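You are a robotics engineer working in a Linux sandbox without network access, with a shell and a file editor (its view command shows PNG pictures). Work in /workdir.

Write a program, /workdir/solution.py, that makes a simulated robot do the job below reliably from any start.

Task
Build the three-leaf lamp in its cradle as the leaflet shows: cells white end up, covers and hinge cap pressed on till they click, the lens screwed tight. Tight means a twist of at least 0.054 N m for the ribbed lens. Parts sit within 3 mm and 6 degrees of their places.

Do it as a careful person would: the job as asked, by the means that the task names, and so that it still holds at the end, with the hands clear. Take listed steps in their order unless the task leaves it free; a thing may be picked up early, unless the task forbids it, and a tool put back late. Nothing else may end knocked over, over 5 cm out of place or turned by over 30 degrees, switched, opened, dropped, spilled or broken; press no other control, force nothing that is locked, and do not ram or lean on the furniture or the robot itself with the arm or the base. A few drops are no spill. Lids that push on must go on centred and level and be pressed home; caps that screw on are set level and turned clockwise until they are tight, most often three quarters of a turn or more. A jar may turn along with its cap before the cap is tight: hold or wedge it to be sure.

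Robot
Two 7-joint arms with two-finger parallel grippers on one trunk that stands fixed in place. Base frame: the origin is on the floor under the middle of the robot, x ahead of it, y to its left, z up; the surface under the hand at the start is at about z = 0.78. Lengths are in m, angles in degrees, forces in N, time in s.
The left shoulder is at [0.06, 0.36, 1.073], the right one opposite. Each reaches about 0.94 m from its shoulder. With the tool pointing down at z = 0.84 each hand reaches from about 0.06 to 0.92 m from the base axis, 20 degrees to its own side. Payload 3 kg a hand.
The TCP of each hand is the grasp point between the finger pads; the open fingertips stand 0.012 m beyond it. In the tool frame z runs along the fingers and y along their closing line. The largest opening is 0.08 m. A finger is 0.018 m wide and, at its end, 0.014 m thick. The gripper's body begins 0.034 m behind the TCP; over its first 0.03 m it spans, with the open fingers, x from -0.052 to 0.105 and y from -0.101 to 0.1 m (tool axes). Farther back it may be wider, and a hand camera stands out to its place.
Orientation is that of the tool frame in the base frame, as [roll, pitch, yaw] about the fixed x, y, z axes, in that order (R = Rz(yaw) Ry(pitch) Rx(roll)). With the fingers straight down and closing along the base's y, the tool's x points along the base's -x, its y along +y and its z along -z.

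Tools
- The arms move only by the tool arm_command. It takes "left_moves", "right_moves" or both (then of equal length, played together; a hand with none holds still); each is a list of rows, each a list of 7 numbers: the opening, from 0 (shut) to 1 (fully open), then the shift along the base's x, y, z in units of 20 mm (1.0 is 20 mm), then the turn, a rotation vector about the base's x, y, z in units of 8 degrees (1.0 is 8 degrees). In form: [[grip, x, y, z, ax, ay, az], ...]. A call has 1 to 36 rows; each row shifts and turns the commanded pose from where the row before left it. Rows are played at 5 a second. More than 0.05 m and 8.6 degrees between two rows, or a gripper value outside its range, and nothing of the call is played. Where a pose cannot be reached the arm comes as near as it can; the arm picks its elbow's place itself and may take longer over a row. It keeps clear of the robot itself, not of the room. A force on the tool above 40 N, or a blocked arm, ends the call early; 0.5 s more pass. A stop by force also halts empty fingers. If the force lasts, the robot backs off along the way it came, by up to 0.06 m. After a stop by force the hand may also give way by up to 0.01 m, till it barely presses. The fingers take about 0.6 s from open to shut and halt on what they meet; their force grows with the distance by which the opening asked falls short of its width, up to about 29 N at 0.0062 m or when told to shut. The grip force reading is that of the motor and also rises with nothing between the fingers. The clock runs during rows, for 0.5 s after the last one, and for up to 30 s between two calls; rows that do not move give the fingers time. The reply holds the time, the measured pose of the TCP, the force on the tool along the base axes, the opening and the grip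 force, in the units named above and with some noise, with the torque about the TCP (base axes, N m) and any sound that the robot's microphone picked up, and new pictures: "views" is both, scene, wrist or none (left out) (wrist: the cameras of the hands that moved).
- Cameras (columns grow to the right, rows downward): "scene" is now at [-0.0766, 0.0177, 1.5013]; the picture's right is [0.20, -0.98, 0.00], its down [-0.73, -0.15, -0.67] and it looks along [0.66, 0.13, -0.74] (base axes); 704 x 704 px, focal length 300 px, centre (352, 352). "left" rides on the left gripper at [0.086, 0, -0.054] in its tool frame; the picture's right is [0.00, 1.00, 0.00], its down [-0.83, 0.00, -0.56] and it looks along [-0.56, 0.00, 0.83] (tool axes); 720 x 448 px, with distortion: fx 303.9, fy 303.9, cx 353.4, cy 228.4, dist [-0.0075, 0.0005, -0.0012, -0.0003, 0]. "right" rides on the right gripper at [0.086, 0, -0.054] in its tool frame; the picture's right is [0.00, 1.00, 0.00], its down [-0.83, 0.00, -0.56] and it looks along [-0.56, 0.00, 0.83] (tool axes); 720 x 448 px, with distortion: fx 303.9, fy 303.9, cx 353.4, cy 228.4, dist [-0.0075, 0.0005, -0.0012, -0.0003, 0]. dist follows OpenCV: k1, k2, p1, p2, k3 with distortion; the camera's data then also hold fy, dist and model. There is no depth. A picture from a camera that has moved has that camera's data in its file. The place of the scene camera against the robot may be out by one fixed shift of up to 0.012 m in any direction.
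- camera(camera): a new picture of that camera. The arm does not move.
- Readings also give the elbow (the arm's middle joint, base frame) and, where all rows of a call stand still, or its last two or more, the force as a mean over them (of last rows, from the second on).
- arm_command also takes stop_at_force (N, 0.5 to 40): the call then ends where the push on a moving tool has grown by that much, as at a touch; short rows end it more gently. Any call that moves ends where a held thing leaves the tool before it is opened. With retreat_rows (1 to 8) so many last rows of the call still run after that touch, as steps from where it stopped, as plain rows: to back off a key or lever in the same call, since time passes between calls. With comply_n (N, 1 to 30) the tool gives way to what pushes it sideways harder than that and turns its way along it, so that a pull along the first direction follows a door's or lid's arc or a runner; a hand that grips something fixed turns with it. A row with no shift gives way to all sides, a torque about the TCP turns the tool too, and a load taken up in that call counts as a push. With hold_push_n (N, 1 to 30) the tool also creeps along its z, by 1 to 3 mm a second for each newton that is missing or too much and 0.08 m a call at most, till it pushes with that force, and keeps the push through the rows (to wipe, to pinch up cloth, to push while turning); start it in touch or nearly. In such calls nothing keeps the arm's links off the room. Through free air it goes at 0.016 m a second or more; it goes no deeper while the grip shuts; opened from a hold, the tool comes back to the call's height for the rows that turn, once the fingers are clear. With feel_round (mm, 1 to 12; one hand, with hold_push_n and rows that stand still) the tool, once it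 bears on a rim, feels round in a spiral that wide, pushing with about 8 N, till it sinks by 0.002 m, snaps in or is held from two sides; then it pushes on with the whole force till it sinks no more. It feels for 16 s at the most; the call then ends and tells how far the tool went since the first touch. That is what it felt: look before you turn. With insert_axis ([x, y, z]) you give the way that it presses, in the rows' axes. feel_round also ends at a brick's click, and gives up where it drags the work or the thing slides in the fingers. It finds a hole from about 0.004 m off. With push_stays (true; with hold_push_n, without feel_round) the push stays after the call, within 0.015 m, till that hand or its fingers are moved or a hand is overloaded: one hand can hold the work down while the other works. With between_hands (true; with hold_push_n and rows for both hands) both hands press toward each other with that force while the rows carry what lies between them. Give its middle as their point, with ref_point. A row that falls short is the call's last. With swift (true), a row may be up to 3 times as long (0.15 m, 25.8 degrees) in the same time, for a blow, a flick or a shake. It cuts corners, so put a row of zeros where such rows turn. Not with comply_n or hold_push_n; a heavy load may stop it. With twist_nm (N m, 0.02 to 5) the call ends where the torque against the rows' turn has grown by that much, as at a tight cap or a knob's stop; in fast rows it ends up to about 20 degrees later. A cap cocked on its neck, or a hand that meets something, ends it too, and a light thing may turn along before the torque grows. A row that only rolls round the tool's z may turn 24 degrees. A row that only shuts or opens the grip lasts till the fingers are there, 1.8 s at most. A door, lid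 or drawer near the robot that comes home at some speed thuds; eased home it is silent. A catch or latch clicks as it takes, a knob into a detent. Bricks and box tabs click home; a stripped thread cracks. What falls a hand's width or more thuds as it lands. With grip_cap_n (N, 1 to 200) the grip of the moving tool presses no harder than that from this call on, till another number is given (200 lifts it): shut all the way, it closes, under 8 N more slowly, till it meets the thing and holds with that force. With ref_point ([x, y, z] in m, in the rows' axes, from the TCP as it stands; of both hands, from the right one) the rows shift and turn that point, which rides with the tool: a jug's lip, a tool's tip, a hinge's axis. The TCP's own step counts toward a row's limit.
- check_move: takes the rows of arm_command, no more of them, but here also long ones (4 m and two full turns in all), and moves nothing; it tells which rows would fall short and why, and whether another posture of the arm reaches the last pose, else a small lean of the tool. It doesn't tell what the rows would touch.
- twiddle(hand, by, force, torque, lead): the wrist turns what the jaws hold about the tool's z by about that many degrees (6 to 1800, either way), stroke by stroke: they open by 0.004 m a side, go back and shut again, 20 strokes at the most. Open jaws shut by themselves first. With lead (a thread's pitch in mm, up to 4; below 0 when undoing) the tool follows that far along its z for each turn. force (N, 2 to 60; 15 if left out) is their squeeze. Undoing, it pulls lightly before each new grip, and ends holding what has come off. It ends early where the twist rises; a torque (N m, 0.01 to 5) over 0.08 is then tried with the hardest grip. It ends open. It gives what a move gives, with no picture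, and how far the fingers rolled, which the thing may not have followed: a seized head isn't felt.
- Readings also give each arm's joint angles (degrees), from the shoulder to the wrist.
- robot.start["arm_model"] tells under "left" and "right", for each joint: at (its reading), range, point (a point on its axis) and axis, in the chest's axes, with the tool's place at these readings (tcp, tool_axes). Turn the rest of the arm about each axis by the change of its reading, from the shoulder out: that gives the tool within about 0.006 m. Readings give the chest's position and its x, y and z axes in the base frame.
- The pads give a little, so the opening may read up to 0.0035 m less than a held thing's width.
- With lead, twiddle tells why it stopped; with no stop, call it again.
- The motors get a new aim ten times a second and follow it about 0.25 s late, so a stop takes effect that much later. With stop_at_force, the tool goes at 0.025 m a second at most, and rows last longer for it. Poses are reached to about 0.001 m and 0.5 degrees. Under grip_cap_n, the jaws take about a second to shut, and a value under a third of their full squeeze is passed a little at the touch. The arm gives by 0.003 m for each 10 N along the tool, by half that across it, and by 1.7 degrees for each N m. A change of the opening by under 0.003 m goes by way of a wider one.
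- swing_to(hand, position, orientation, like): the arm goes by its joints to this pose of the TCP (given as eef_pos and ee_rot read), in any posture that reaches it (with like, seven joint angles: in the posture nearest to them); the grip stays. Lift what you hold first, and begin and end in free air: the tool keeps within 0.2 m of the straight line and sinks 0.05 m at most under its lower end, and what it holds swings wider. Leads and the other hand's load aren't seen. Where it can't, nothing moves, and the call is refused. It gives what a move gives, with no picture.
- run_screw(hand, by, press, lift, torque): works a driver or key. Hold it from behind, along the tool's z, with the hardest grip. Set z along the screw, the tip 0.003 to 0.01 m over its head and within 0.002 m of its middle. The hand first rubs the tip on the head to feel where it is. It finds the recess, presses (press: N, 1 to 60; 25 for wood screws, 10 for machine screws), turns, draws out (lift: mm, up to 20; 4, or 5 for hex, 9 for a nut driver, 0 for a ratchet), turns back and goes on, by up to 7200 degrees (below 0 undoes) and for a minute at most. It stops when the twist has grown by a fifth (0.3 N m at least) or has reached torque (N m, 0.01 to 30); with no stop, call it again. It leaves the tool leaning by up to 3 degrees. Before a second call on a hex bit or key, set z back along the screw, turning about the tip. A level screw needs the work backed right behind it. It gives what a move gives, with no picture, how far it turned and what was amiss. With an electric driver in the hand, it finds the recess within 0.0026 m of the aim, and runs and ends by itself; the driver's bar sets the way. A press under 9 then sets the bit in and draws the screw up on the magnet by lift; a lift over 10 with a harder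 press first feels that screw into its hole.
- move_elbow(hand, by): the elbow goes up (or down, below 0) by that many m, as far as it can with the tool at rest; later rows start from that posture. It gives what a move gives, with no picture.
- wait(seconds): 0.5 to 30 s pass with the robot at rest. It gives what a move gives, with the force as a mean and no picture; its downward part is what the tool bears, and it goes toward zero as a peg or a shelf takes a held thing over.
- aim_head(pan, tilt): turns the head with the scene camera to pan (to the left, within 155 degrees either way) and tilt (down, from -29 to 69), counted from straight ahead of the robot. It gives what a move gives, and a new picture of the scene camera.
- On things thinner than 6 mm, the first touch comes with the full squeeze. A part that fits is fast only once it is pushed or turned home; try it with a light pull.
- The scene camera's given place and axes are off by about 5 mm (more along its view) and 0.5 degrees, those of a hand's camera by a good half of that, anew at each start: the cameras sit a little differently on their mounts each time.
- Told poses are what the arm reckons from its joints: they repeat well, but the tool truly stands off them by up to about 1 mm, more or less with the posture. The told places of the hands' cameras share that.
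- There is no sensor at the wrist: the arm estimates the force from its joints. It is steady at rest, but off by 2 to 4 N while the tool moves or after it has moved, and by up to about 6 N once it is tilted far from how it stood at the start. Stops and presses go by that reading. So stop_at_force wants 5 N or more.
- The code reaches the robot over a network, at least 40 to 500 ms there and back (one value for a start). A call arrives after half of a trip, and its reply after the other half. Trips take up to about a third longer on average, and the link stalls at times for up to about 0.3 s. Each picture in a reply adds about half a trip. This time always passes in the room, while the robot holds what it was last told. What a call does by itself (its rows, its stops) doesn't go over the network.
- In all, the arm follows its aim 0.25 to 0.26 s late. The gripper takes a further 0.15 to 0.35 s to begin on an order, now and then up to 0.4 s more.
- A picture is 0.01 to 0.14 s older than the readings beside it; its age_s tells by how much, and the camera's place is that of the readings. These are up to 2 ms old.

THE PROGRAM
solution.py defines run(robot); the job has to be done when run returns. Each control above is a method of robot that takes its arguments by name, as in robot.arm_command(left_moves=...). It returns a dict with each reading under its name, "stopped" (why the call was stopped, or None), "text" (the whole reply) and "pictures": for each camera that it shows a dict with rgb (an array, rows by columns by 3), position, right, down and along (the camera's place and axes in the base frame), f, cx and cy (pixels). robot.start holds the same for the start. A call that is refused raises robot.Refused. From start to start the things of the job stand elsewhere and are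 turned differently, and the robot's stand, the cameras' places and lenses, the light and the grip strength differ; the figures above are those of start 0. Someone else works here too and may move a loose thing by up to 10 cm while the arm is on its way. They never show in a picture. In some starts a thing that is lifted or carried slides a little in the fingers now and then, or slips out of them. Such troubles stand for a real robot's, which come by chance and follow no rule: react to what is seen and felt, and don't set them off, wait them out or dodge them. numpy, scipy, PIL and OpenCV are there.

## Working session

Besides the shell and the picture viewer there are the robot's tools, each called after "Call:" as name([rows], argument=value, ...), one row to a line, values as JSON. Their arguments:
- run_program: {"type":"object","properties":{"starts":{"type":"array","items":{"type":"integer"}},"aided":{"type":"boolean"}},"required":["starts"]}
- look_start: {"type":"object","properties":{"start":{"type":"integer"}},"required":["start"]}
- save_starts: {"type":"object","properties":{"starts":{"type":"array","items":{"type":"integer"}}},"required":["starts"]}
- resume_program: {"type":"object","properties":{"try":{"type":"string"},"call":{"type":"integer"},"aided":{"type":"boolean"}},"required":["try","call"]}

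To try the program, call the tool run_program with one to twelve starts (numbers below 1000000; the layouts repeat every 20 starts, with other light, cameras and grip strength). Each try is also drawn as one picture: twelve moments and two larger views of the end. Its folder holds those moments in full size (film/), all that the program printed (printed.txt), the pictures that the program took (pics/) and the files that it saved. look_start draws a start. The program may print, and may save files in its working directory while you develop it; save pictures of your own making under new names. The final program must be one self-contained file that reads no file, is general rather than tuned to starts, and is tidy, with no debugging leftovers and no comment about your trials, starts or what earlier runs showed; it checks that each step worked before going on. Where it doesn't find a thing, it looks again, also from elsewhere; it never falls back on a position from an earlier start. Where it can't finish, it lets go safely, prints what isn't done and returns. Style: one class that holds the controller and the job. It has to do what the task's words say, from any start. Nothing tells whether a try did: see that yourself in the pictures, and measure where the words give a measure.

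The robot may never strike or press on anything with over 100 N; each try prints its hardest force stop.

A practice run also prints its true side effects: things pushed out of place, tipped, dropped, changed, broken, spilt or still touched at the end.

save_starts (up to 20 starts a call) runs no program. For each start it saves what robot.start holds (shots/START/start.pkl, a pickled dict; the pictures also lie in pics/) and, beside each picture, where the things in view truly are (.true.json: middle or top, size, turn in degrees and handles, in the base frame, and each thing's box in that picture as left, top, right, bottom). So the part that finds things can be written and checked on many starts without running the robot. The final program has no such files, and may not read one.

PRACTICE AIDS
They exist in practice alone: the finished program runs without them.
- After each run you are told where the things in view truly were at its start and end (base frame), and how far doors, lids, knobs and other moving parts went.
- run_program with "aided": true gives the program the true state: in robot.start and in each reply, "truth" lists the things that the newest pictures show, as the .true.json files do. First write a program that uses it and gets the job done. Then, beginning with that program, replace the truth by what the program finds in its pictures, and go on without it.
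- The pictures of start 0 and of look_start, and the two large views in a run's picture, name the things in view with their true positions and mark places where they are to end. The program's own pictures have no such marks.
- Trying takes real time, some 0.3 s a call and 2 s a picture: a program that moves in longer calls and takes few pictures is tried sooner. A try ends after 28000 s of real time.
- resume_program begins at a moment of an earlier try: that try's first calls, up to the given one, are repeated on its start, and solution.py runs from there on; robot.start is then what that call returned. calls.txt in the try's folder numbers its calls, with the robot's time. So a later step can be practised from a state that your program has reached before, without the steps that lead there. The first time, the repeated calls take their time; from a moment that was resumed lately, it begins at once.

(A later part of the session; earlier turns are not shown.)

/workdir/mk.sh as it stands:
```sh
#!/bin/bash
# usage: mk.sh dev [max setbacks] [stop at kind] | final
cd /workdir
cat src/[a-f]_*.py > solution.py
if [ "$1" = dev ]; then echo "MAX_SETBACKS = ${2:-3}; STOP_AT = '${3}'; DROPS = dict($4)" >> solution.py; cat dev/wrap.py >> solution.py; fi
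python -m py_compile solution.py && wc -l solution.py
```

Call:
resume_program(try="052_start51", call=277, aided=true)

```text
start 51: the program ran to its end; ended at 868 s after 150 calls; force stops 0; side effects: none; picture: runs/054_start51/film.png
truly, at the start (base frame, m): orange hub middle [0.589, 0.26, 0.825], turned -70.0 degrees; purple cell middle [0.401, 0.506, 0.805], turned -140.0 degrees; grey leaf middle [0.697, 0.472, 0.787], turned -7.0 degrees; light strip middle [0.447, -0.155, 0.8], turned -90.0 degrees; purple cell middle [0.453, 0.25, 0.813], turned -90.0 degrees; grey leaf middle [0.48, 0.396, 0.794], turned 98.0 degrees; light strip middle [0.525, -0.155, 0.8], turned -90.0 degrees; purple cell middle [0.488, 0.194, 0.813], turned 17.0 degrees; grey leaf middle [0.603, 0.365, 0.794], turned 90.0 degrees; light strip middle [0.603, -0.155, 0.8], turned -90.0 degrees; opal cover middle [0.486, -0.361, 0.791], turned 87.0 degrees; opal cover middle [0.672, -0.257, 0.791], turned -154.0 degrees; opal cover middle [0.652, -0.387, 0.786], turned 165.0 degrees; orange hinge cap middle [0.593, 0.146, 0.801], turned -90.0 degrees; ribbed lens middle [0.593, -0.042, 0.801], turned -90.0 degrees; lamp cradle middle [0.522, 0.05, 0.825], turned -90.0 degrees
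truly, at the end (base frame, m): orange hub middle [0.497, 0.056, 0.833], turned 30.0 degrees; purple cell middle [0.508, 0.062, 0.857], turned 173.0 degrees; grey leaf middle [0.462, -0.019, 0.863], turned -120.0 degrees; light strip middle [0.587, 0.049, 0.862], turned 180.0 degrees; purple cell middle [0.507, 0.037, 0.857], turned -84.0 degrees; grey leaf middle [0.58, 0.05, 0.863], turned 0.0 degrees; light strip middle [0.457, -0.025, 0.862], turned -120.0 degrees; purple cell middle [0.486, 0.05, 0.857], turned -9.0 degrees; grey leaf middle [0.461, 0.119, 0.863], turned 120.0 degrees; light strip middle [0.458, 0.124, 0.862], turned -60.0 degrees; opal cover middle [0.486, -0.361, 0.791], turned 87.0 degrees; opal cover middle [0.672, -0.257, 0.791], turned -154.0 degrees; opal cover middle [0.652, -0.387, 0.786], turned 165.0 degrees; orange hinge cap middle [0.593, 0.146, 0.801], turned -90.0 degrees; ribbed lens middle [0.593, -0.042, 0.801], turned -90.0 degrees; lamp cradle middle [0.522, 0.05, 0.825], turned -90.0 degrees
setback: no good grip on the strip is to be had
setback: no good grip on the strip is to be had
dev stop
```

```bash
cd /workdir && grep -v "held v" runs/054_start51/log.txt | cut -c1-150 | head -50; ./mk.sh dev 6 leaf 'resume=("048_start30",45)'
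```

```text
== install ('strip', 2) call 0 t 0 cpu 2 v 0 snaps 0
  located v2 strip 1.02 flat (537.7 0.4 787.9 | yaw 23.7 tilt 0.0) e-t [ 0.7 -0.6 -0.5] y-156.0 t0
  no plan
  drag
   #8 arm_command left [488.4 -48.1 809.9] F [0.2, -0.5, 3.2] w 0.0799 stop: None heard: None
   #9 arm_command left [488.4 -47.5 804.3] F [0.5, -1.6, 2.0] w 0.0799 stop: stopped in row 1 (left hand): F heard: None
   #10 arm_command left [470.3 -78.7 804.1] F [3.4, 1.6, 3.4] w 0.0799 stop: None heard: None
   shoved, cpu 168
  located v6 strip 1.15 flat (526.2 -18.7 788.2 | yaw 26.7 tilt 0.1) e-t [ 0.2  0.3 -0.2] y-153.0 t0
  no plan
  drag
   #23 arm_command right [512.8 -37.7 810.9] F [1.1, -0.2, 1.9] w 0.0 stop: None heard: None
   #24 arm_command right [512.9 -37.7 804.8] F [1.2, 0.8, 3.1] w 0.0 stop: stopped in row 1 (right hand): F heard: None
   #25 arm_command right [513.  -76.5 803.2] F [1.6, -0.7, 3.1] w 0.0 stop: stopped in row 8 (right hand): F heard: None
   shoved, cpu 23
  located v10 strip 1.10 flat (527.4 -25.4 788.0 | yaw 26.3 tilt 0.0) e-t [ 0.4 -0.4 -0.4] y-154.0 t0
  no plan
  drag
   #37 arm_command right [494.2 -46.1 806.2] F [-0.2, -0.6, 1.6] w 0.0799 stop: None heard: None
   #38 arm_command right [494.6 -55.8 806.5] F [-0.8, 0.2, 1.3] w 0.0799 stop: stopped in row 1 (right hand): F heard: None
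   shoved, cpu 9
  located v14 strip 1.14 flat (530.4 -35.2 788.2 | yaw 27.1 tilt 0.0) e-t [ 0.4 -0.2 -0.2] y-153.0 t0
  no plan
  drag
   #50 arm_command right [518.2 -57.5 807.4] F [0.9, -2.3, 1.0] w 0.0 stop: None heard: None
   #51 arm_command right [526.4 -45.  807.3] F [0.8, -0.9, 0.1] w 0.0 stop: stopped in row 1 (right hand): F heard: None
   shoved, cpu 17
  SETBACK no good grip on the strip is to be had call 52 v 14
== install ('strip', 2) call 54 t 625.6 cpu 233 v 14 snaps 0
  located v18 strip 1.12 flat (532.0 -31.5 787.9 | yaw 26.9 tilt 0.0) e-t [ 0.  -0.5 -0.5] y-153.0 t0
  no plan
  drag
   #65 arm_command right [532.6 -56.8 805.9] F [0.3, 1.3, 0.1] w 0.0 stop: None heard: None
   #66 arm_command right [532.5 -41.8 805.9] F [2.0, -0.8, 0.2] w 0.0 stop: stopped in row 1 (right hand): F heard: None
   shoved, cpu 20
  located v22 strip 1.16 flat (532.4 -29.5 788.1 | yaw 27.1 tilt 0.1) e-t [ 0.4 -0.5 -0.3] y-153.0 t0
  no plan
  drag
   #78 arm_command right [552.  -18.8 806.7] F [2.6, -1.5, 0.4] w 0.0 stop: None heard: None
   #79 arm_command right [520.7 -36.9 806.7] F [1.8, 0.3, 1.0] w 0.0 stop: None heard: None
   shoved, cpu 24
  located v26 strip 1.15 flat (505.1 -45.0 788.0 | yaw 32.0 tilt 0.1) e-t [ 0.1 -0.  -0.4] y-148.0 t0
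  no plan
  drag
   #91 arm_command right [525.8 -39.5 810.1] F [0.9, 0.3, 1.4] w 0.0 stop: None heard: None
   #92 arm_command right [526.4 -40.5 804.3] F [1.0, 0.6, 0.3] w 0.0 stop: stopped in row 1 (right hand): F heard: None
   #93 arm_command right [534.3 -53.7 802.8] F [-0.1, -0.8, 0.2] w 0.0 stop: stopped in row 7 (right hand): F heard: None
   shoved, cpu 16
  located v30 strip 1.11  (505.2 -46.6 789.3 | yaw 32.1 tilt 2.2) e-t [ 0.3 -0.6  0.9] y-148.0 t0
  no plan
2240 solution.py
```

Call:
resume_program(try="048_start30", call=129, aided=true)

```text
start 30: the program ran to its end; ended at 1595 s after 394 calls; force stops 0; side effects: none; picture: runs/055_start30/film.png
truly, at the start (base frame, m): orange hub middle [0.6, 0.154, 0.825], turned -107.0 degrees; purple cell middle [0.62, 0.258, 0.813], turned -143.0 degrees; grey leaf middle [0.466, 0.336, 0.794], turned -61.0 degrees; light strip middle [0.497, -0.255, 0.8], turned -90.0 degrees; purple cell middle [0.503, 0.15, 0.813], turned -90.0 degrees; grey leaf middle [0.575, 0.265, 0.794], turned 90.0 degrees; light strip middle [0.575, -0.255, 0.8], turned -90.0 degrees; purple cell middle [0.503, 0.105, 0.813], turned -90.0 degrees; grey leaf middle [0.697, 0.267, 0.794], turned 33.0 degrees; light strip middle [0.653, -0.255, 0.8], turned -90.0 degrees; opal cover middle [0.501, -0.442, 0.792], turned -32.0 degrees; opal cover middle [0.596, -0.443, 0.793], turned 68.0 degrees; opal cover middle [0.704, -0.444, 0.79], turned 8.0 degrees; orange hinge cap middle [0.643, 0.046, 0.801], turned -90.0 degrees; ribbed lens middle [0.643, -0.142, 0.801], turned -90.0 degrees; lamp cradle middle [0.572, -0.05, 0.825], turned -90.0 degrees
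truly, at the end (base frame, m): orange hub middle [0.548, -0.056, 0.833], turned 150.0 degrees; purple cell middle [0.536, -0.05, 0.857], turned 147.0 degrees; light strip middle [0.497, -0.266, 0.8], turned -88.0 degrees; purple cell middle [0.558, -0.063, 0.857], turned -157.0 degrees; light strip middle [0.575, -0.255, 0.8], turned -90.0 degrees; purple cell middle [0.558, -0.038, 0.857], turned -95.0 degrees; light strip middle [0.653, -0.255, 0.8], turned -90.0 degrees; opal cover middle [0.501, -0.443, 0.792], turned -32.0 degrees; opal cover middle [0.596, -0.443, 0.793], turned 68.0 degrees; opal cover middle [0.704, -0.444, 0.79], turned 8.0 degrees; orange hinge cap middle [0.643, 0.046, 0.801], turned -90.0 degrees; ribbed lens middle [0.643, -0.142, 0.801], turned -90.0 degrees; lamp cradle middle [0.572, -0.05, 0.825], turned -90.0 degrees; beige kit board middle [0.575, -0.05, 0.796], turned -90.0 degrees; lamp leaflet middle [0.816, -0.067, 0.913], turned -90.0 degrees; battery middle [0.488, -0.681, 0.793], turned -4.0 degrees
setback: no good grip on the cell is to be had
setback: no good grip on the cell is to be had
setback: no good grip on the cell is to be had
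setback: no good grip on the cell is to be had
setback: no good grip on the cell is to be had
dev stop
```

```bash
cd /workdir && grep -v "held v" runs/055_start30/log.txt | cut -c1-150 | head -60
```

```text
== install ('cell', 2) call 0 t 0 cpu 2 v 0 snaps 0
  located v4 cell 0.93  (585.9 -134.2 797.0 | yaw -151.3 tilt 90.8) e-t [-0.2 -0.4  1.6] y-160.0 t90
  no plan
  drag
   #11 arm_command right [ 582.4 -124.   821. ] F [-1.0, 2.6, 1.3] w 0.0 stop: None heard: None
   #12 arm_command right [ 582.7 -124.5  817.1] F [0.4, 1.3, 1.7] w 0.0 stop: stopped in row 1 (right hand): F heard: None
   #13 arm_command right [ 612.9 -176.8  803.1] F [-1.3, -0.3, -0.3] w 0.0 stop: stopped in row 9 (right hand): F heard: None
   shoved, cpu 64
  located v10 cell 0.95  (577.4 -138.0 796.5 | yaw -151.2 tilt 91.1) e-t [-0.1 -1.   1. ] y-162.0 t90
  no plan
  drag
   #29 arm_command right [ 574.9 -128.   820.8] F [1.3, 1.6, 1.1] w 0.0 stop: None heard: None
   #30 arm_command right [ 575. -128.  817.] F [0.2, -0.1, 1.2] w 0.0 stop: stopped in row 1 (right hand): F heard: None
   #31 arm_command right [ 574.6 -189.9  803.2] F [1.6, 0.2, 1.0] w 0.0 stop: stopped in row 9 (right hand): F heard: None
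   shoved, cpu 97
  located v16 cell 0.92  (580.7 -138.2 797.9 | yaw -127.1 tilt 93.4) e-t [-0.1 -0.3  1.5] y-169.0 t90
  no plan
  drag
   #47 arm_command right [ 527.5 -155.6  813.6] F [0.6, -0.5, -0.4] w 0.08 stop: None heard: None
   #48 arm_command right [ 547.1 -155.8  813.2] F [1.8, -0.6, 0.6] w 0.08 stop: stopped in row 1 (right hand): F heard: None
   shoved, cpu 115
  located v20 cell 0.98  (586.6 -137.3 796.6 | yaw 20.4 tilt 91.0) e-t [ 0.4 -0.5  1.2] y-169.0 t90
  no plan
  drag
   #60 arm_command right [ 585.2 -126.7  821.3] F [0.5, 0.1, 0.2] w 0.0 stop: None heard: None
   #61 arm_command right [ 586. -127.  817.] F [0.0, -0.6, 2.4] w 0.0 stop: stopped in row 1 (right hand): F heard: None
   #62 arm_command right [ 552.5 -184.   805.2] F [2.3, 1.2, -1.1] w 0.0 stop: None heard: None
   shoved, cpu 58
  SETBACK no good grip on the cell is to be had call 63 v 20
== install ('cell', 2) call 65 t 477.9 cpu 451 v 20 snaps 0
  located v26 cell 0.97  (585.8 -138.4 796.8 | yaw -158.2 tilt 92.6) e-t [-0.  -0.4  0.7] y-172.0 t90
  no plan
  drag
   #80 arm_command right [ 540.1 -144.5  812.7] F [1.6, -0.2, -0.7] w 0.0796 stop: None heard: None
   #81 arm_command right [ 553.8 -151.2  813.8] F [0.1, 0.7, 2.6] w 0.0796 stop: stopped in row 1 (right hand): F heard: None
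   shoved, cpu 105
  located v30 cell 0.99  (587.1 -138.8 796.1 | yaw 171.0 tilt 90.5) e-t [-0.2 -0.8  0.9] y-172.0 t90
  no plan
  drag
   #93 arm_command right [ 557.4 -154.8  820.2] F [0.5, -0.2, 1.4] w 0.0796 stop: None heard: None
   #94 arm_command right [ 557.9 -154.8  816.7] F [0.6, -1.4, -1.8] w 0.0796 stop: stopped in row 1 (right hand): F heard: None
   #95 arm_command right [ 556.9 -220.8  809.6] F [1.8, -0.6, -1.0] w 0.0796 stop: None heard: None
   shoved, cpu 66
  located v36 cell 0.97  (588.2 -145.0 796.3 | yaw -22.2 tilt 90.9) e-t [0.1 0.  0.9] y-172.0 t90
  no plan
  drag
   #111 arm_command right [ 585.4 -131.7  820.1] F [-0.3, 0.0, 1.4] w 0.0 stop: None heard: None
   #112 arm_command right [ 585.7 -131.3  816.8] F [0.2, 0.5, -1.1] w 0.0 stop: stopped in row 1 (right hand): F heard: None
   #113 arm_command right [ 585.3 -192.9  803. ] F [-2.7, 1.1, 1.9] w 0.0 stop: stopped in row 9 (right hand): F heard: None
   shoved, cpu 69
  located v42 cell 0.96  (587.6 -146.1 796.9 | yaw -147.4 tilt 92.1) e-t [-0.1 -0.9  1. ] y-177.0 t90
  no plan
  drag
   #129 arm_command right [ 557.1 -140.7  813.5] F [0.1, 0.0, -0.3] w 0.0 stop: None heard: None
   #130 arm_command right [ 572.4 -131.7  814.4] F [-1.0, 0.1, 2.4] w 0.0 stop: stopped in row 1 (right hand): F heard: None
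   shoved, cpu 58
  SETBACK no good grip on the cell is to be had call 131 v 42
== install ('cell', 2) call 133 t 709.5 cpu 844 v 42 snaps 0
  located v46 cell 0.96  (588.9 -144.6 796.2 | yaw -141.7 tilt 90.9) e-t [-0.2 -0.5  0.9] y-177.0 t90
  no plan
```

```bash
cd /workdir && cp -r src dev/src_055 && sed -n 1,94p src/a_geom.py && cat src/c_vision.py
```

```text
"""Builds the three-leaf lamp in its cradle with two arms and their hand cameras.

Lengths are in mm and angles in degrees. A pose is a 4 x 4 matrix in the base frame.
Every part is modelled as a few convex solids; the same models serve to find the parts in
pictures, to measure how they sit in the fingers, and to keep the hands clear of things.
"""
from collections import Counter
from contextlib import suppress
from functools import lru_cache, partial
from itertools import islice, product
from types import SimpleNamespace as Record

import cv2
import numpy as np
from numpy.linalg import inv, norm
from scipy.spatial import ConvexHull
from scipy.spatial.transform import Rotation


# ---------------------------------------------------------------- poses

def shift(x=0.0, y=0.0, z=0.0):
    pose = np.eye(4)
    pose[:3, 3] = x, y, z
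    return pose


def spin(vector):
    """The turn about the origin by a rotation vector."""
    pose = np.eye(4)
    pose[:3, :3] = cv2.Rodrigues(np.radians(np.asarray(vector, float)))[0]
    return pose


def turn(axis, angle):
    return spin([angle * (axis == name) for name in "xyz"])


def rotvec(pose):
    return Rotation.from_matrix(pose[:3, :3]).as_rotvec(degrees=True)


def carry(pose, points):
    """Points given in the frame of the pose, as seen from outside it."""
    return np.asarray(points) @ pose[:3, :3].T + pose[:3, 3]


def placed(pose, point):
    """The orientation of pose, at point."""
    return shift(*(np.asarray(point) - pose[:3, 3])) @ pose


def angle_between(a, b):
    return np.degrees(np.arctan2(norm(np.cross(a, b)), np.dot(a, b)))


def unit(vectors):
    return vectors / np.maximum(norm(vectors, axis=-1, keepdims=True), 1e-9)


def heading(vector):
    return np.degrees(np.arctan2(vector[1], vector[0]))


def wrap(angle, period=360.0):
    return (angle + period / 2) % period - period / 2


def facing(direction):
    """The shortest turn that takes z to the direction."""
    return spin(unit(np.cross(UP, direction) + (1e-8, 0, 0)) * angle_between(UP, direction))


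UP = np.array([0.0, 0.0, 1.0])
DOWN = turn("y", 180)


# ---------------------------------------------------------------- solids

COLOURS = ["any", "orange", "purple", "white", "dark", "tan", "bright"]


def solid(points, colour=None, hides=True):
    """A convex solid. Without a colour its edges are not looked for in pictures."""
    return Record(points=np.asarray(points, float), colour=colour, hides=hides)


def box(xs, ys, zs, colour=None):
    return solid([(x, y, z) for x in xs for y in ys for z in zs], colour)


def ring(radius, z, sides=36):
    angles = np.linspace(0, 2 * np.pi, sides, endpoint=False)
    radius *= 2 / (1 + np.cos(np.pi / sides))


# ---------------------------------------------------------------- pictures

BOARD_RGB = np.array([165.0, 150.0, 120.0])


def ramp(value, low, high):
    return np.clip((value - low) / (high - low), 0, 1)


def make_view(picture, eye, gain):
    """An undistorted, white-balanced picture with its gradients and a map for each colour."""
    lens = np.array([[picture["f"], 0, picture["cx"]], [0, picture.get("fy", picture["f"]), picture["cy"]], [0, 0, 1]])
    size = picture["rgb"].shape[1::-1]
    distortion = np.array(picture.get("dist", np.zeros(5)), float)
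    maps = cv2.initUndistortRectifyMap(lens, distortion, None, lens, size, cv2.CV_32FC1)
    rgb = cv2.remap(picture["rgb"].astype(np.float32), *maps, cv2.INTER_CUBIC, borderMode=cv2.BORDER_REPLICATE)
    rgb = np.maximum(rgb, 0) * np.float32(gain)
    smooth = cv2.GaussianBlur(rgb, (0, 0), 0.7)
    level = cv2.GaussianBlur(rgb.mean(2), (0, 0), 4)[..., None] + 25
    slopes = [cv2.Scharr(smooth, cv2.CV_32F, dx, 1 - dx) / 32 / level for dx in (1, 0)]
    return Record(rgb=rgb, lens=lens, size=size, eye=eye, slopes=slopes, colours=colour_maps(rgb), fingers=[])


def colour_maps(rgb):
    """For each of the COLOURS, how much each pixel has it, from 0 to 1."""
    def tints(blur):
        image = cv2.GaussianBlur(rgb, (0, 0), blur)
        red, green, blue = np.log(image + 6).transpose(2, 0, 1)
        return image.mean(2), red - green, blue - green

    light, red, blue = tints(0.8)
    orange = ramp(red, 0.4, 0.6) * ramp(blue, 0.0, -0.15)
    purple = ramp(blue, 0.18, 0.33) * ramp(red, 0.03, 0.13)
    white = ramp(light, 70, 110) * ramp(blue - red, -0.21, -0.13) * ramp(red, -0.2, -0.12) * ramp(blue, 0.25, 0.15)
    tan = ramp(light, 50, 80) * ramp(blue - red, -0.15, -0.22) * ramp(red, 0.3, 0.2) * ramp(red, -0.05, 0.02)
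    light, red, blue = tints(1.5)
    dark = ramp(light, 150, 115) * ramp(blue - red, -0.13, -0.03) * ramp(red, -0.2, -0.1) * ramp(blue, 0.25, 0.15)
    return np.stack([np.ones_like(light), orange, purple, white, dark, tan, ramp(light, 65, 95)]).astype(np.float32)


def project(view, points):
    local = carry(inv(view.eye), points)
    return local[..., :2] / np.maximum(local[..., 2:], 1) * np.diag(view.lens)[:2] + view.lens[:2, 2]


def at_height(view, pixels, z):
    """Where the rays through pixels meet the level z."""
    pixels = np.asarray(pixels, float)
    flat = (pixels - view.lens[:2, 2]) / np.diag(view.lens)[:2]
    rays = np.concatenate([flat, np.ones_like(flat[..., :1])], -1) @ view.eye[:3, :3].T
    return view.eye[:3, 3] + rays * (z - view.eye[2, 3]) / np.minimum(rays[..., 2:], -1e-3)


def sample(image, pixels):
    return cv2.remap(image, pixels.astype(np.float32), None, cv2.INTER_LINEAR)


def in_frame(view, pixels, border=3):
    return ((pixels > border) & (pixels < np.array(view.size) - 1 - border)).all(-1)


def standing(things):
    """Those things that can hide others."""
    return [item for item in things if item.kind not in ("bench", "board")]


def visible_edges(items, view, others, limit):
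    """Points on those edges of the items that should show in the view, with their normals in the picture."""
    eye, rows = view.eye[:3, 3], []
    for item in items:
        form = item.form
        rays = carry(inv(item.pose), eye) - form.points
        first, second = (rays * form.first).sum(1) > 0, (rays * form.second).sum(1) > 0
        keep = (first != second) | (first & form.sharp)
        rim = (first != second) & (form.colours == form.main)
        steps, outward = (v[keep] @ item.pose[:3, :3].T for v in (form.steps, form.first + form.second))
        rows.append(np.c_[carry(item.pose, form.points[keep]), steps, outward, rim[keep], form.colours[keep]])
    rows = np.vstack(rows)
    pixels = project(view, rows[:, :3])
    steps = project(view, rows[:, :3] + rows[:, 3:6]) - pixels
    normals = unit(steps[:, ::-1] * (1, -1))
    normals[((project(view, rows[:, :3] + 0.1 * rows[:, 6:9]) - pixels) * normals).sum(1) < 0] *= -1
    lengths = norm(steps, axis=1) * in_frame(view, pixels) * (carry(inv(view.eye), rows[:, :3])[:, 2] > 15)
    spacing = max(1.5, lengths.sum() / limit)
    counts = np.diff(np.floor(np.cumsum(lengths) / spacing), prepend=0)
    index = np.flatnonzero(counts)
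    for item in items:
        index = index[~hidden(rows[index, :3], eye, item, -0.15)]
    unhindered = len(index)
    for item in standing(others) + view.fingers:
        index = index[~hidden(rows[index, :3], eye, item, 0.6)]
    return Record(points=rows[index, :3], pixels=pixels[index], normals=normals[index], rim=rows[index, 9] > 0,
                  colours=rows[index, 10].astype(int), lengths=counts[index] * spacing,
                  shown=len(index) / max(unhindered, 1))


def edge_profiles(view, edges, reach):
    """How much each pixel across an edge point looks like that edge, from 0 to 1, and the raw slopes."""
    offsets = np.arange(-reach, reach + 1)
    normals = edges.normals[:, None]
    pixels = edges.pixels[:, None] + offsets[:, None] * normals
    dx, dy = (sample(slope, pixels) for slope in view.slopes)
    across = norm(dx * normals[..., :1] + dy * normals[..., 1:], axis=2)
    along = norm(dx * normals[..., 1:] - dy * normals[..., :1], axis=2)
    slope = np.maximum(across - along, 0).astype(np.float32)
    peak = slope / (cv2.dilate(slope, np.ones((1, 5))) + 1e-6)
    strength = slope ** 2 / (slope ** 2 + 0.035 ** 2) * peak ** 3
    x, y = np.clip((pixels - 2.5 * normals).round().astype(int), 0, np.array(view.size) - 1).transpose(2, 0, 1)
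    inside = view.colours[edges.colours[:, None], y, x]
    return (strength * (0.4 + 0.6 * inside)).astype(np.float32), across


def edge_motion(view, edges, frame):
    """How many pixels each edge point moves across its edge per mm and degree of motion in frame."""
    local = carry(inv(view.eye), edges.points)
    scaled = edges.normals * np.diag(view.lens)[:2] / local[:, 2:]
    pull = np.c_[scaled, -(scaled * local[:, :2]).sum(1) / local[:, 2]] @ view.eye[:3, :3].T @ frame[:3, :3]
    return np.c_[pull, np.radians(np.cross(carry(inv(frame), edges.points), pull))]


def search_step(profiles, motion, weights, guess, spread, share):
    """The motion that puts most edge points on edges: a random search that narrows down."""
    rng = np.random.default_rng(0)
    reach = profiles.shape[1] // 2
    rows = np.arange(len(motion)) * profiles.shape[1] + reach
    mean, root, best = np.zeros(6), np.diag(spread * share), np.zeros((1, 6))
    for blur in np.geomspace(max(reach / 9, 1), 0.8, 6):
        soft = cv2.dilate(profiles, np.ones((1, 2 * int(blur) + 1)))
        soft = cv2.GaussianBlur(soft, (2 * int(2 * blur) + 1, 1), blur)
        soft[:, [0, -1]] = 0
        steps = np.vstack([best, mean + rng.standard_normal((500, 6)) @ root.T])
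        moves = np.clip(np.rint(steps @ motion.T), -reach, reach).astype(int)
        scores = soft.ravel()[rows + moves] @ weights - 0.006 * (((steps + guess) / spread) ** 2).sum(1)
        best = steps[np.argsort(-scores)[:30]]
        mean = best[:10].mean(0)
        root = 1.2 * np.linalg.cholesky(np.cov(best.T) + np.diag((0.01 * spread) ** 2))
    return best[0]


def polish_step(profiles, slopes, motion, lengths, guess, spread):
    """The robust least-squares motion that takes each edge point to the nearest edge."""
    reach = profiles.shape[1] // 2
    offsets, rows = np.arange(-reach, reach + 1), np.arange(len(motion))
    found = np.argmax((profiles * np.exp(-offsets ** 2 / 12))[:, 1:-1], axis=1) + 1
    before, at, after = (slopes[rows, found + k] for k in (-1, 0, 1))
    misses = offsets[found] + np.clip(0.5 * (after - before) / np.maximum(2 * at - before - after, 1e-6), -0.7, 0.7)
    noise = np.hypot(0.35, 0.12 * norm(motion[:, :3], axis=1))
    step = np.zeros(6)
    for width in (3, 2, 1.5, 1.5):
        outlying = 1 + ((misses - motion @ step) / noise / width) ** 2
        weights = profiles[rows, found] * lengths / 15 / noise ** 2 / outlying ** 2
        information = motion.T @ (weights[:, None] * motion) + np.diag(spread ** -2.0)
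        step = np.linalg.solve(information, motion.T @ (weights * misses) - guess / spread ** 2)
    return step


def fit(items, views, others, spread, axes=np.eye(4), pivot=None):
    """Moves the items as one till their edges lie on those of the views.

    spread is how far they may be off: 3 x mm along the axes, 3 x degrees about the pivot (else their middle).
    The result holds the motion, the moved items and how well the pictures bear them out.
    """
    spread = np.array(spread, float)
    frame = placed(axes, np.mean([centre(item) for item in items], axis=0) if pivot is None else pivot)
    guess = np.zeros(6)
    for share in (1.0, 0.35, 0, 0, None):
        motion = frame @ shift(*guess[:3]) @ spin(guess[3:]) @ inv(frame)
        trial = [thing(item.kind, item.form, motion @ item.pose) for item in items]
        seen = [(view, visible_edges(trial, view, others, 400)) for view in views]
        seen = [(view, edges) for view, edges in seen if len(edges.points) > 5]
        if not seen:
            return Record(motion=np.eye(4), items=items, support=0.0, detail=0.0, length=0.0, shown=0.0)
        moves = np.vstack([edge_motion(view, edges, frame @ shift(*guess[:3])) for view, edges in seen])
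        lengths = np.concatenate([edges.lengths for _, edges in seen])
        rims = np.concatenate([edges.rim for _, edges in seen])
        reach = int(np.clip(2.5 * (share or 0) * np.percentile(norm(moves * spread, axis=1), 90), 5, 70))
        profiles, slopes = (np.vstack(part) for part in zip(*(edge_profiles(*pair, reach) for pair in seen)))
        weights = lengths * np.where(rims, 1, 0.6)
        if share:
            guess += search_step(profiles, moves, weights / weights.sum(), guess, spread, share)
        elif share == 0:
            guess += polish_step(profiles, slopes, moves, weights, guess, spread)
    hits = profiles[:, reach - 1:reach + 2].max(1) * lengths
    return Record(motion=motion, items=trial, support=hits[rims].sum() / (lengths[rims].sum() + 10),
                  detail=(hits - 0.2 * lengths)[~rims].sum() / lengths.sum(), length=weights.sum(),
                  shown=max(edges.shown for _, edges in seen))


def best_fit(rivals):
    """The fit that the pictures bear out best. The likeliest comes first: each later one must be clearly better."""
    full = min(max(rival.length for rival in rivals), 1.15 * rivals[0].length) + 1
    return rivals[np.argmax([(rival.support + 0.5 * rival.detail) * min(rival.length / full, 1) - 0.07 * index
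                             for index, rival in enumerate(rivals)])]
```

```bash
cd /workdir && cat src/d_detect.py; ./mk.sh final; python -m pyflakes solution.py 2>&1 | head
```

```text
# ---------------------------------------------------------------- finding parts

def lying(tilts, step, period=360, rolls=(0,)):
    return [turn("z", yaw) @ turn("y", tilt) @ turn("z", roll)
            for tilt in tilts for roll in rolls for yaw in range(0, period, step)]


NESTS_IN = {"hub": ("holders", "cradle"), "cell": ("holders", "hub"), "cap": ("hub", "cell"), "lens": ("cap",)}
BOARD_Z = 788.0
COUNT = {"hub": 1, "cell": 3, "leaf": 3, "strip": 3, "cover": 3, "cap": 1, "lens": 1}
# The merit that a part has at least when it is seen plainly and from near by.
PLAIN = {"hub": 0.8, "cell": 0.7, "leaf": 0.93, "strip": 0.9, "cover": 0.9, "cap": 0.8, "lens": 0.75}
PARTS = [(kind, index) for kind, count in COUNT.items() for index in range(count)]
RESTS = {
    "hub": lying((0, 180), 15, 120) + lying((62, 90), 20, rolls=(0, 60)),
    "cell": lying((0, 180), 360) + lying((50, 90), 15),
    "leaf": lying((0, 180), 12) + [pose @ turn("x", 90 * side) for pose in lying((0,), 15) for side in (-1, 1)],
    "strip": lying((0, 180), 12, 180),
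    "cover": lying((0, 180), 12, 180) + [pose @ turn("x", 90) for pose in lying((0,), 15)],
    "cap": lying((0, 180), 360) + lying((129,), 30),
    "lens": lying((0, 180), 360) + lying((90,), 30)}


def outlines(item, view):
    """Each solid of the item as its colour and its outline in the picture, the farthest first."""
    to_eye, found = inv(view.eye) @ item.pose, []
    for s in item.form.solids:
        local = carry(to_eye, s.points)
        front, back = local[local[:, 2] > 10][:, None], local[local[:, 2] <= 10]
        if len(front):
            cuts = front + (back - front) * (front[..., 2:] - 10) / (front[..., 2:] - back[:, 2:])
            local = np.vstack([front[:, 0], cuts.reshape(-1, 3)])
            pixels = local[:, :2] / local[:, 2:] * np.diag(view.lens)[:2] + view.lens[:2, 2]
            found.append((norm(local.mean(0)), s.colour, cv2.convexHull(pixels.round().astype(np.int32))[:, 0]))
    return [(colour, polygon) for _, colour, polygon in sorted(found, key=lambda entry: -entry[0])]


def evidence(view, colour, known):
    """For each pixel, from -1 to 1, whether it shows something new of that colour; 0 where that can't be told."""
    other, same, rails = np.zeros((3, *view.size[::-1]), np.uint8)
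    for item in standing(known) + view.fingers:
        for own, polygon in outlines(item, view):
            masks = own == colour or item.kind in ("fingers", "body")
            cv2.fillConvexPoly(same if masks else rails if item.kind == "rails" else other, polygon, 1)
    signs = 2 * view.colours[COLOURS.index(colour)] * (1 - rails * view.colours[COLOURS.index("white")]) - 1
    signs[(other > 0) & (signs < 0)] = 0
    signs[cv2.dilate(same, np.ones((3, 3))) > 0] = 0
    return signs


def template(item, view):
    """The item as it would show: its top left corner, a colour for each pixel, and weights for its key colour."""
    polygons = [entry for entry in outlines(item, view) if entry[0]]
    corners = np.vstack([polygon for _, polygon in polygons] or [(0, 0)])
    low, size = corners.min(0) - 5, np.minimum(np.ptp(corners, axis=0) + 11, 700)
    colours = np.zeros(size[::-1], np.uint8)
    for colour, polygon in polygons:
        cv2.fillConvexPoly(colours, polygon - low, COLOURS.index(colour))
    inside = np.uint8(colours == item.form.main)
    around = cv2.dilate(inside, np.ones((11, 11))) - inside
    return low, colours, np.float32(0.6 * inside / max(inside.sum(), 1) - 0.4 * around / max(around.sum(), 1))


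def cut_out(image, low, shape):
    return cv2.warpAffine(image, np.float32(np.c_[np.eye(2), -low]), (int(shape[1]), int(shape[0])))


def guesses(kind, view, signs, seed, level):
    """The ways in which a part may lie on that level near the seed pixel, each with how well its outline matches."""
    form = FORMS[kind]
    for rest in RESTS[kind]:
        middle = carry(rest, form.middle)
        height = level + middle[2] - carry(rest, form.corners)[:, 2].min()
        point = at_height(view, seed, height)
        slack = int(0.7 * form.radius * view.lens[0, 0] / max(norm(point - view.eye[:3, 3]), 100))
        low, _, weights = template(thing(kind, form, placed(rest, point - middle)), view)
        window = cut_out(signs, low - slack, np.add(weights.shape, 2 * slack))
        _, score, _, offset = cv2.minMaxLoc(cv2.matchTemplate(window, weights, cv2.TM_CCORR))
        point = at_height(view, np.add(seed, offset) - slack, height)
        yield score + 0.06 * rest[2, 2], thing(kind, form, placed(rest, point - middle))


def unrest(item, known):
    """How far the item floats above the known things or sinks into them."""
    points = carry(item.pose, item.form.skin)
    sunk = -clearance(points, [other for other in known if other.kind not in NESTS_IN.get(item.kind, ())], 0)
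    return max(sunk, clearance(points, known, 20))


def judged(item, views, signs, known, eye, flat=False):
    """The item fitted to the views, with a merit up to about 1 for how its edges and colours match and how it rests."""
    freedom = [(3, 3, 0.2, 0.15, 0.15, 5)] if flat else [(3, 3, 9, 7, 7, 7), facing(centre(item) - eye)]
    result = fit([item], views, known, *freedom)
    item, match, told, spots = result.items[0], 0.0, 0.15, []
    for view, own in zip(views, signs):
        low, colours, weights = template(item, view)
        window = cut_out(own, low, weights.shape)
        match, told = match + (weights * window).sum(), told + abs(weights[window != 0]).sum()
        for colour in set(np.unique(colours)) - {0, item.form.main}:
            spots += list(cut_out(view.colours[colour], low, weights.shape)[(colours == colour) & (window != 0)] - 0.3)
    item.shown, item.flat = result.shown, flat
    looks = np.sqrt(result.support * max(match / told, 0)) + 0.4 * result.detail + 0.25 * sum(spots) / (len(spots) + 15)
    item.merit = looks + 0.03 * item.pose[2, 2] + 0.07 * flat - 0.025 * max(unrest(item, known) - 2, 0)
    return item


def about_middle(item, turns):
    """The item's pose after each of these turns about its middle."""
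    return [item.pose @ shift(*item.form.middle) @ one @ shift(*-item.form.middle) for one in turns]


def flips(kind):
    """The half turns that a part's outline does not tell apart."""
    return [turn(axis, 180) for axis in ("xyz" if kind == "leaf" else "x")]


def laid_flat(item, poses, eye, known):
    """Those poses, made level and moved along the line of sight till the part rests on something known."""
    top = known[0].pose[2, 3]
    for pose in poses:
        rest = inv(facing(pose[:3, 2] * np.sign(pose[2, 2]))) @ placed(pose, (0, 0, 0))
        middle, ray = carry(rest, item.form.middle), carry(pose, item.form.middle) - eye
        for level in top + np.array([-8, 0, 9.5][:2 + (item.kind == "strip")]):
            height = level + middle[2] - carry(rest, item.form.corners)[:, 2].min()
            flat = placed(rest, eye + ray * (height - eye[2]) / ray[2] - middle)
            near = abs(pose[2, 2]) > 0.9 and abs(height - eye[2] - ray[2]) < 16
            if near and unrest(thing(item.kind, item.form, flat), known) < 3:
                yield flat


def best_variant(item, views, signs, known, eye):
    """The item, or the same turned over, end for end, nearer, farther, flat or tipped: what suits the views best."""
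    def best(poses, flat):
        others = [judged(thing(item.kind, item.form, pose), views, signs, known, eye, flat) for pose in poses]
        return max([item] + others, key=lambda other: other.merit)

    ray, ways_up = unit(centre(item) - eye), [np.eye(4)] + flips(item.kind)
    item = best(about_middle(item, ways_up[1:]) + [shift(*(step * ray)) @ item.pose for step in (0, -12, 12)], False)
    if item.kind == "hub":
        item = best(about_middle(item, [turn("z", roll) for roll in range(15, 120, 15)]), False)
        item = best([item.pose], False)
    item = best(laid_flat(item, about_middle(item, ways_up), eye, known), True)
    if 0.5 < item.merit < PLAIN[item.kind]:
        item = best(about_middle(item, [turn(axis, tip) for axis in "xy" for tip in (-22, 22)]), False)
        item = best(about_middle(item, ways_up), False)
    return item


def in_doubt(item):
    """Whether it takes more than two views to be sure how the part lies."""
    return item.refusals or item.merit < PLAIN[item.kind] or abs(item.pose[2, 2]) < 0.96


def faint(item):
    """Whether the part shows so poorly that it may be a mere glint."""
    return item.merit < PLAIN[item.kind] - 0.2


def find_parts(views, colour, kinds, known, levels):
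    """The parts of these kinds, all of one colour, that the views show beside the known things.

    levels(view, pixel) gives the heights on which a part may lie there.
    """
    found, signs = [], [evidence(view, colour, known) for view in views]
    for index, view in enumerate(views):
        open_area = cv2.GaussianBlur(signs[index], (0, 0), 2) > 0.3
        seeds = cv2.distanceTransform(np.uint8(open_area), cv2.DIST_L2, 3)
        while seeds.max() > (2 if colour == "purple" else 5):
            _, width, _, seed = cv2.minMaxLoc(seeds)
            cv2.circle(seeds, seed, int(10 + 1.5 * width), 0, -1)
            options = [option for level in levels(view, seed) for kind in kinds
                       for option in guesses(kind, view, signs[index], seed, level)]
            options.sort(key=lambda option: -option[0])
            rivals = []
            for score, item in options:
                tried = [norm(rotvec(inv(rival.pose) @ item.pose)) for rival in rivals if rival.kind == item.kind]
                if score < max(0.25, options[0][0] - 0.25):
                    break
                if len(tried) < 7 and min(tried, default=180) > 25:
                    rivals.append(judged(item, views, signs, known + found, view.eye[:3, 3]))
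            best = max(rivals, key=lambda item: item.merit, default=None)
            if best and best.merit > 0.3:
                best = best_variant(best, views, signs, known + found, view.eye[:3, 3])
            if best and best.merit > 0.5:
                found.append(best)
                signs = [evidence(other, colour, known + found) for other in views]
                seeds[signs[index] == 0] = 0
    return found


def band_shows(cell, views):
    """Whether a band breaks the cell's purple just below its upper end."""
    shares = []
    for view, z in product(views, np.arange(42.0, 47.5, 0.5)):
        points = carry(cell.pose, ring(7, z))
        front = (unit(view.eye[:3, 3] - points) * unit(points - points.mean(0))).sum(1)
        shares.append(sample(view.colours[cell.form.main], project(view, points[np.argsort(-front)[:7]])[None]).mean())
    return min(shares) < 0.35


def find_board(views):
    """The rough pose of the bright board on the dark bench, but for a half turn."""
    xs, ys, size = np.arange(100.0, 1100, 5), np.arange(-900.0, 900, 5), np.ptp(FORMS["board"].corners, axis=0)[:2]
    grid = np.stack(np.meshgrid(xs, ys, BOARD_Z), -1)[:, :, 0]
    signs = np.zeros(grid.shape[:2], np.float32)
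    for view in views:
        signs += sample(evidence(view, "bright", []), project(view, grid))
    options = []
    for yaw in range(-90, 90, 2):
        frames = [np.int32(cv2.boxPoints(((90, 90), tuple((size + margin) / 5), yaw)).round()) for margin in (0, 50)]
        inner, outer = (cv2.fillConvexPoly(np.zeros((181, 181), np.float32), frame, 1) for frame in frames)
        weights = inner / inner.sum() - (outer - inner) / (outer - inner).sum()
        scores = cv2.filter2D(np.clip(signs, -1, 1), -1, weights, borderType=cv2.BORDER_CONSTANT)
        _, score, _, (column, row) = cv2.minMaxLoc(scores)
        options.append((score, shift(*grid[row, column]) @ turn("z", yaw)))
    return max(options, key=lambda option: option[0])[1]


def board_gain(views, board):
    """The factors for red, green and blue that give the board its usual colour."""
    points = carry(board, [(x, y, 0) for x in range(-80, 130, 15) for y in range(-360, 361, 15)])[None]
    colours = []
    for view in views:
        pixels = project(view, points)
        colours.append(sample(view.rgb, pixels)[sample(evidence(view, "bright", []), pixels) > 0.5])
    return BOARD_RGB / np.median(np.vstack(colours), axis=0)
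2054 solution.py
python3.13: No module named pyflakes
```

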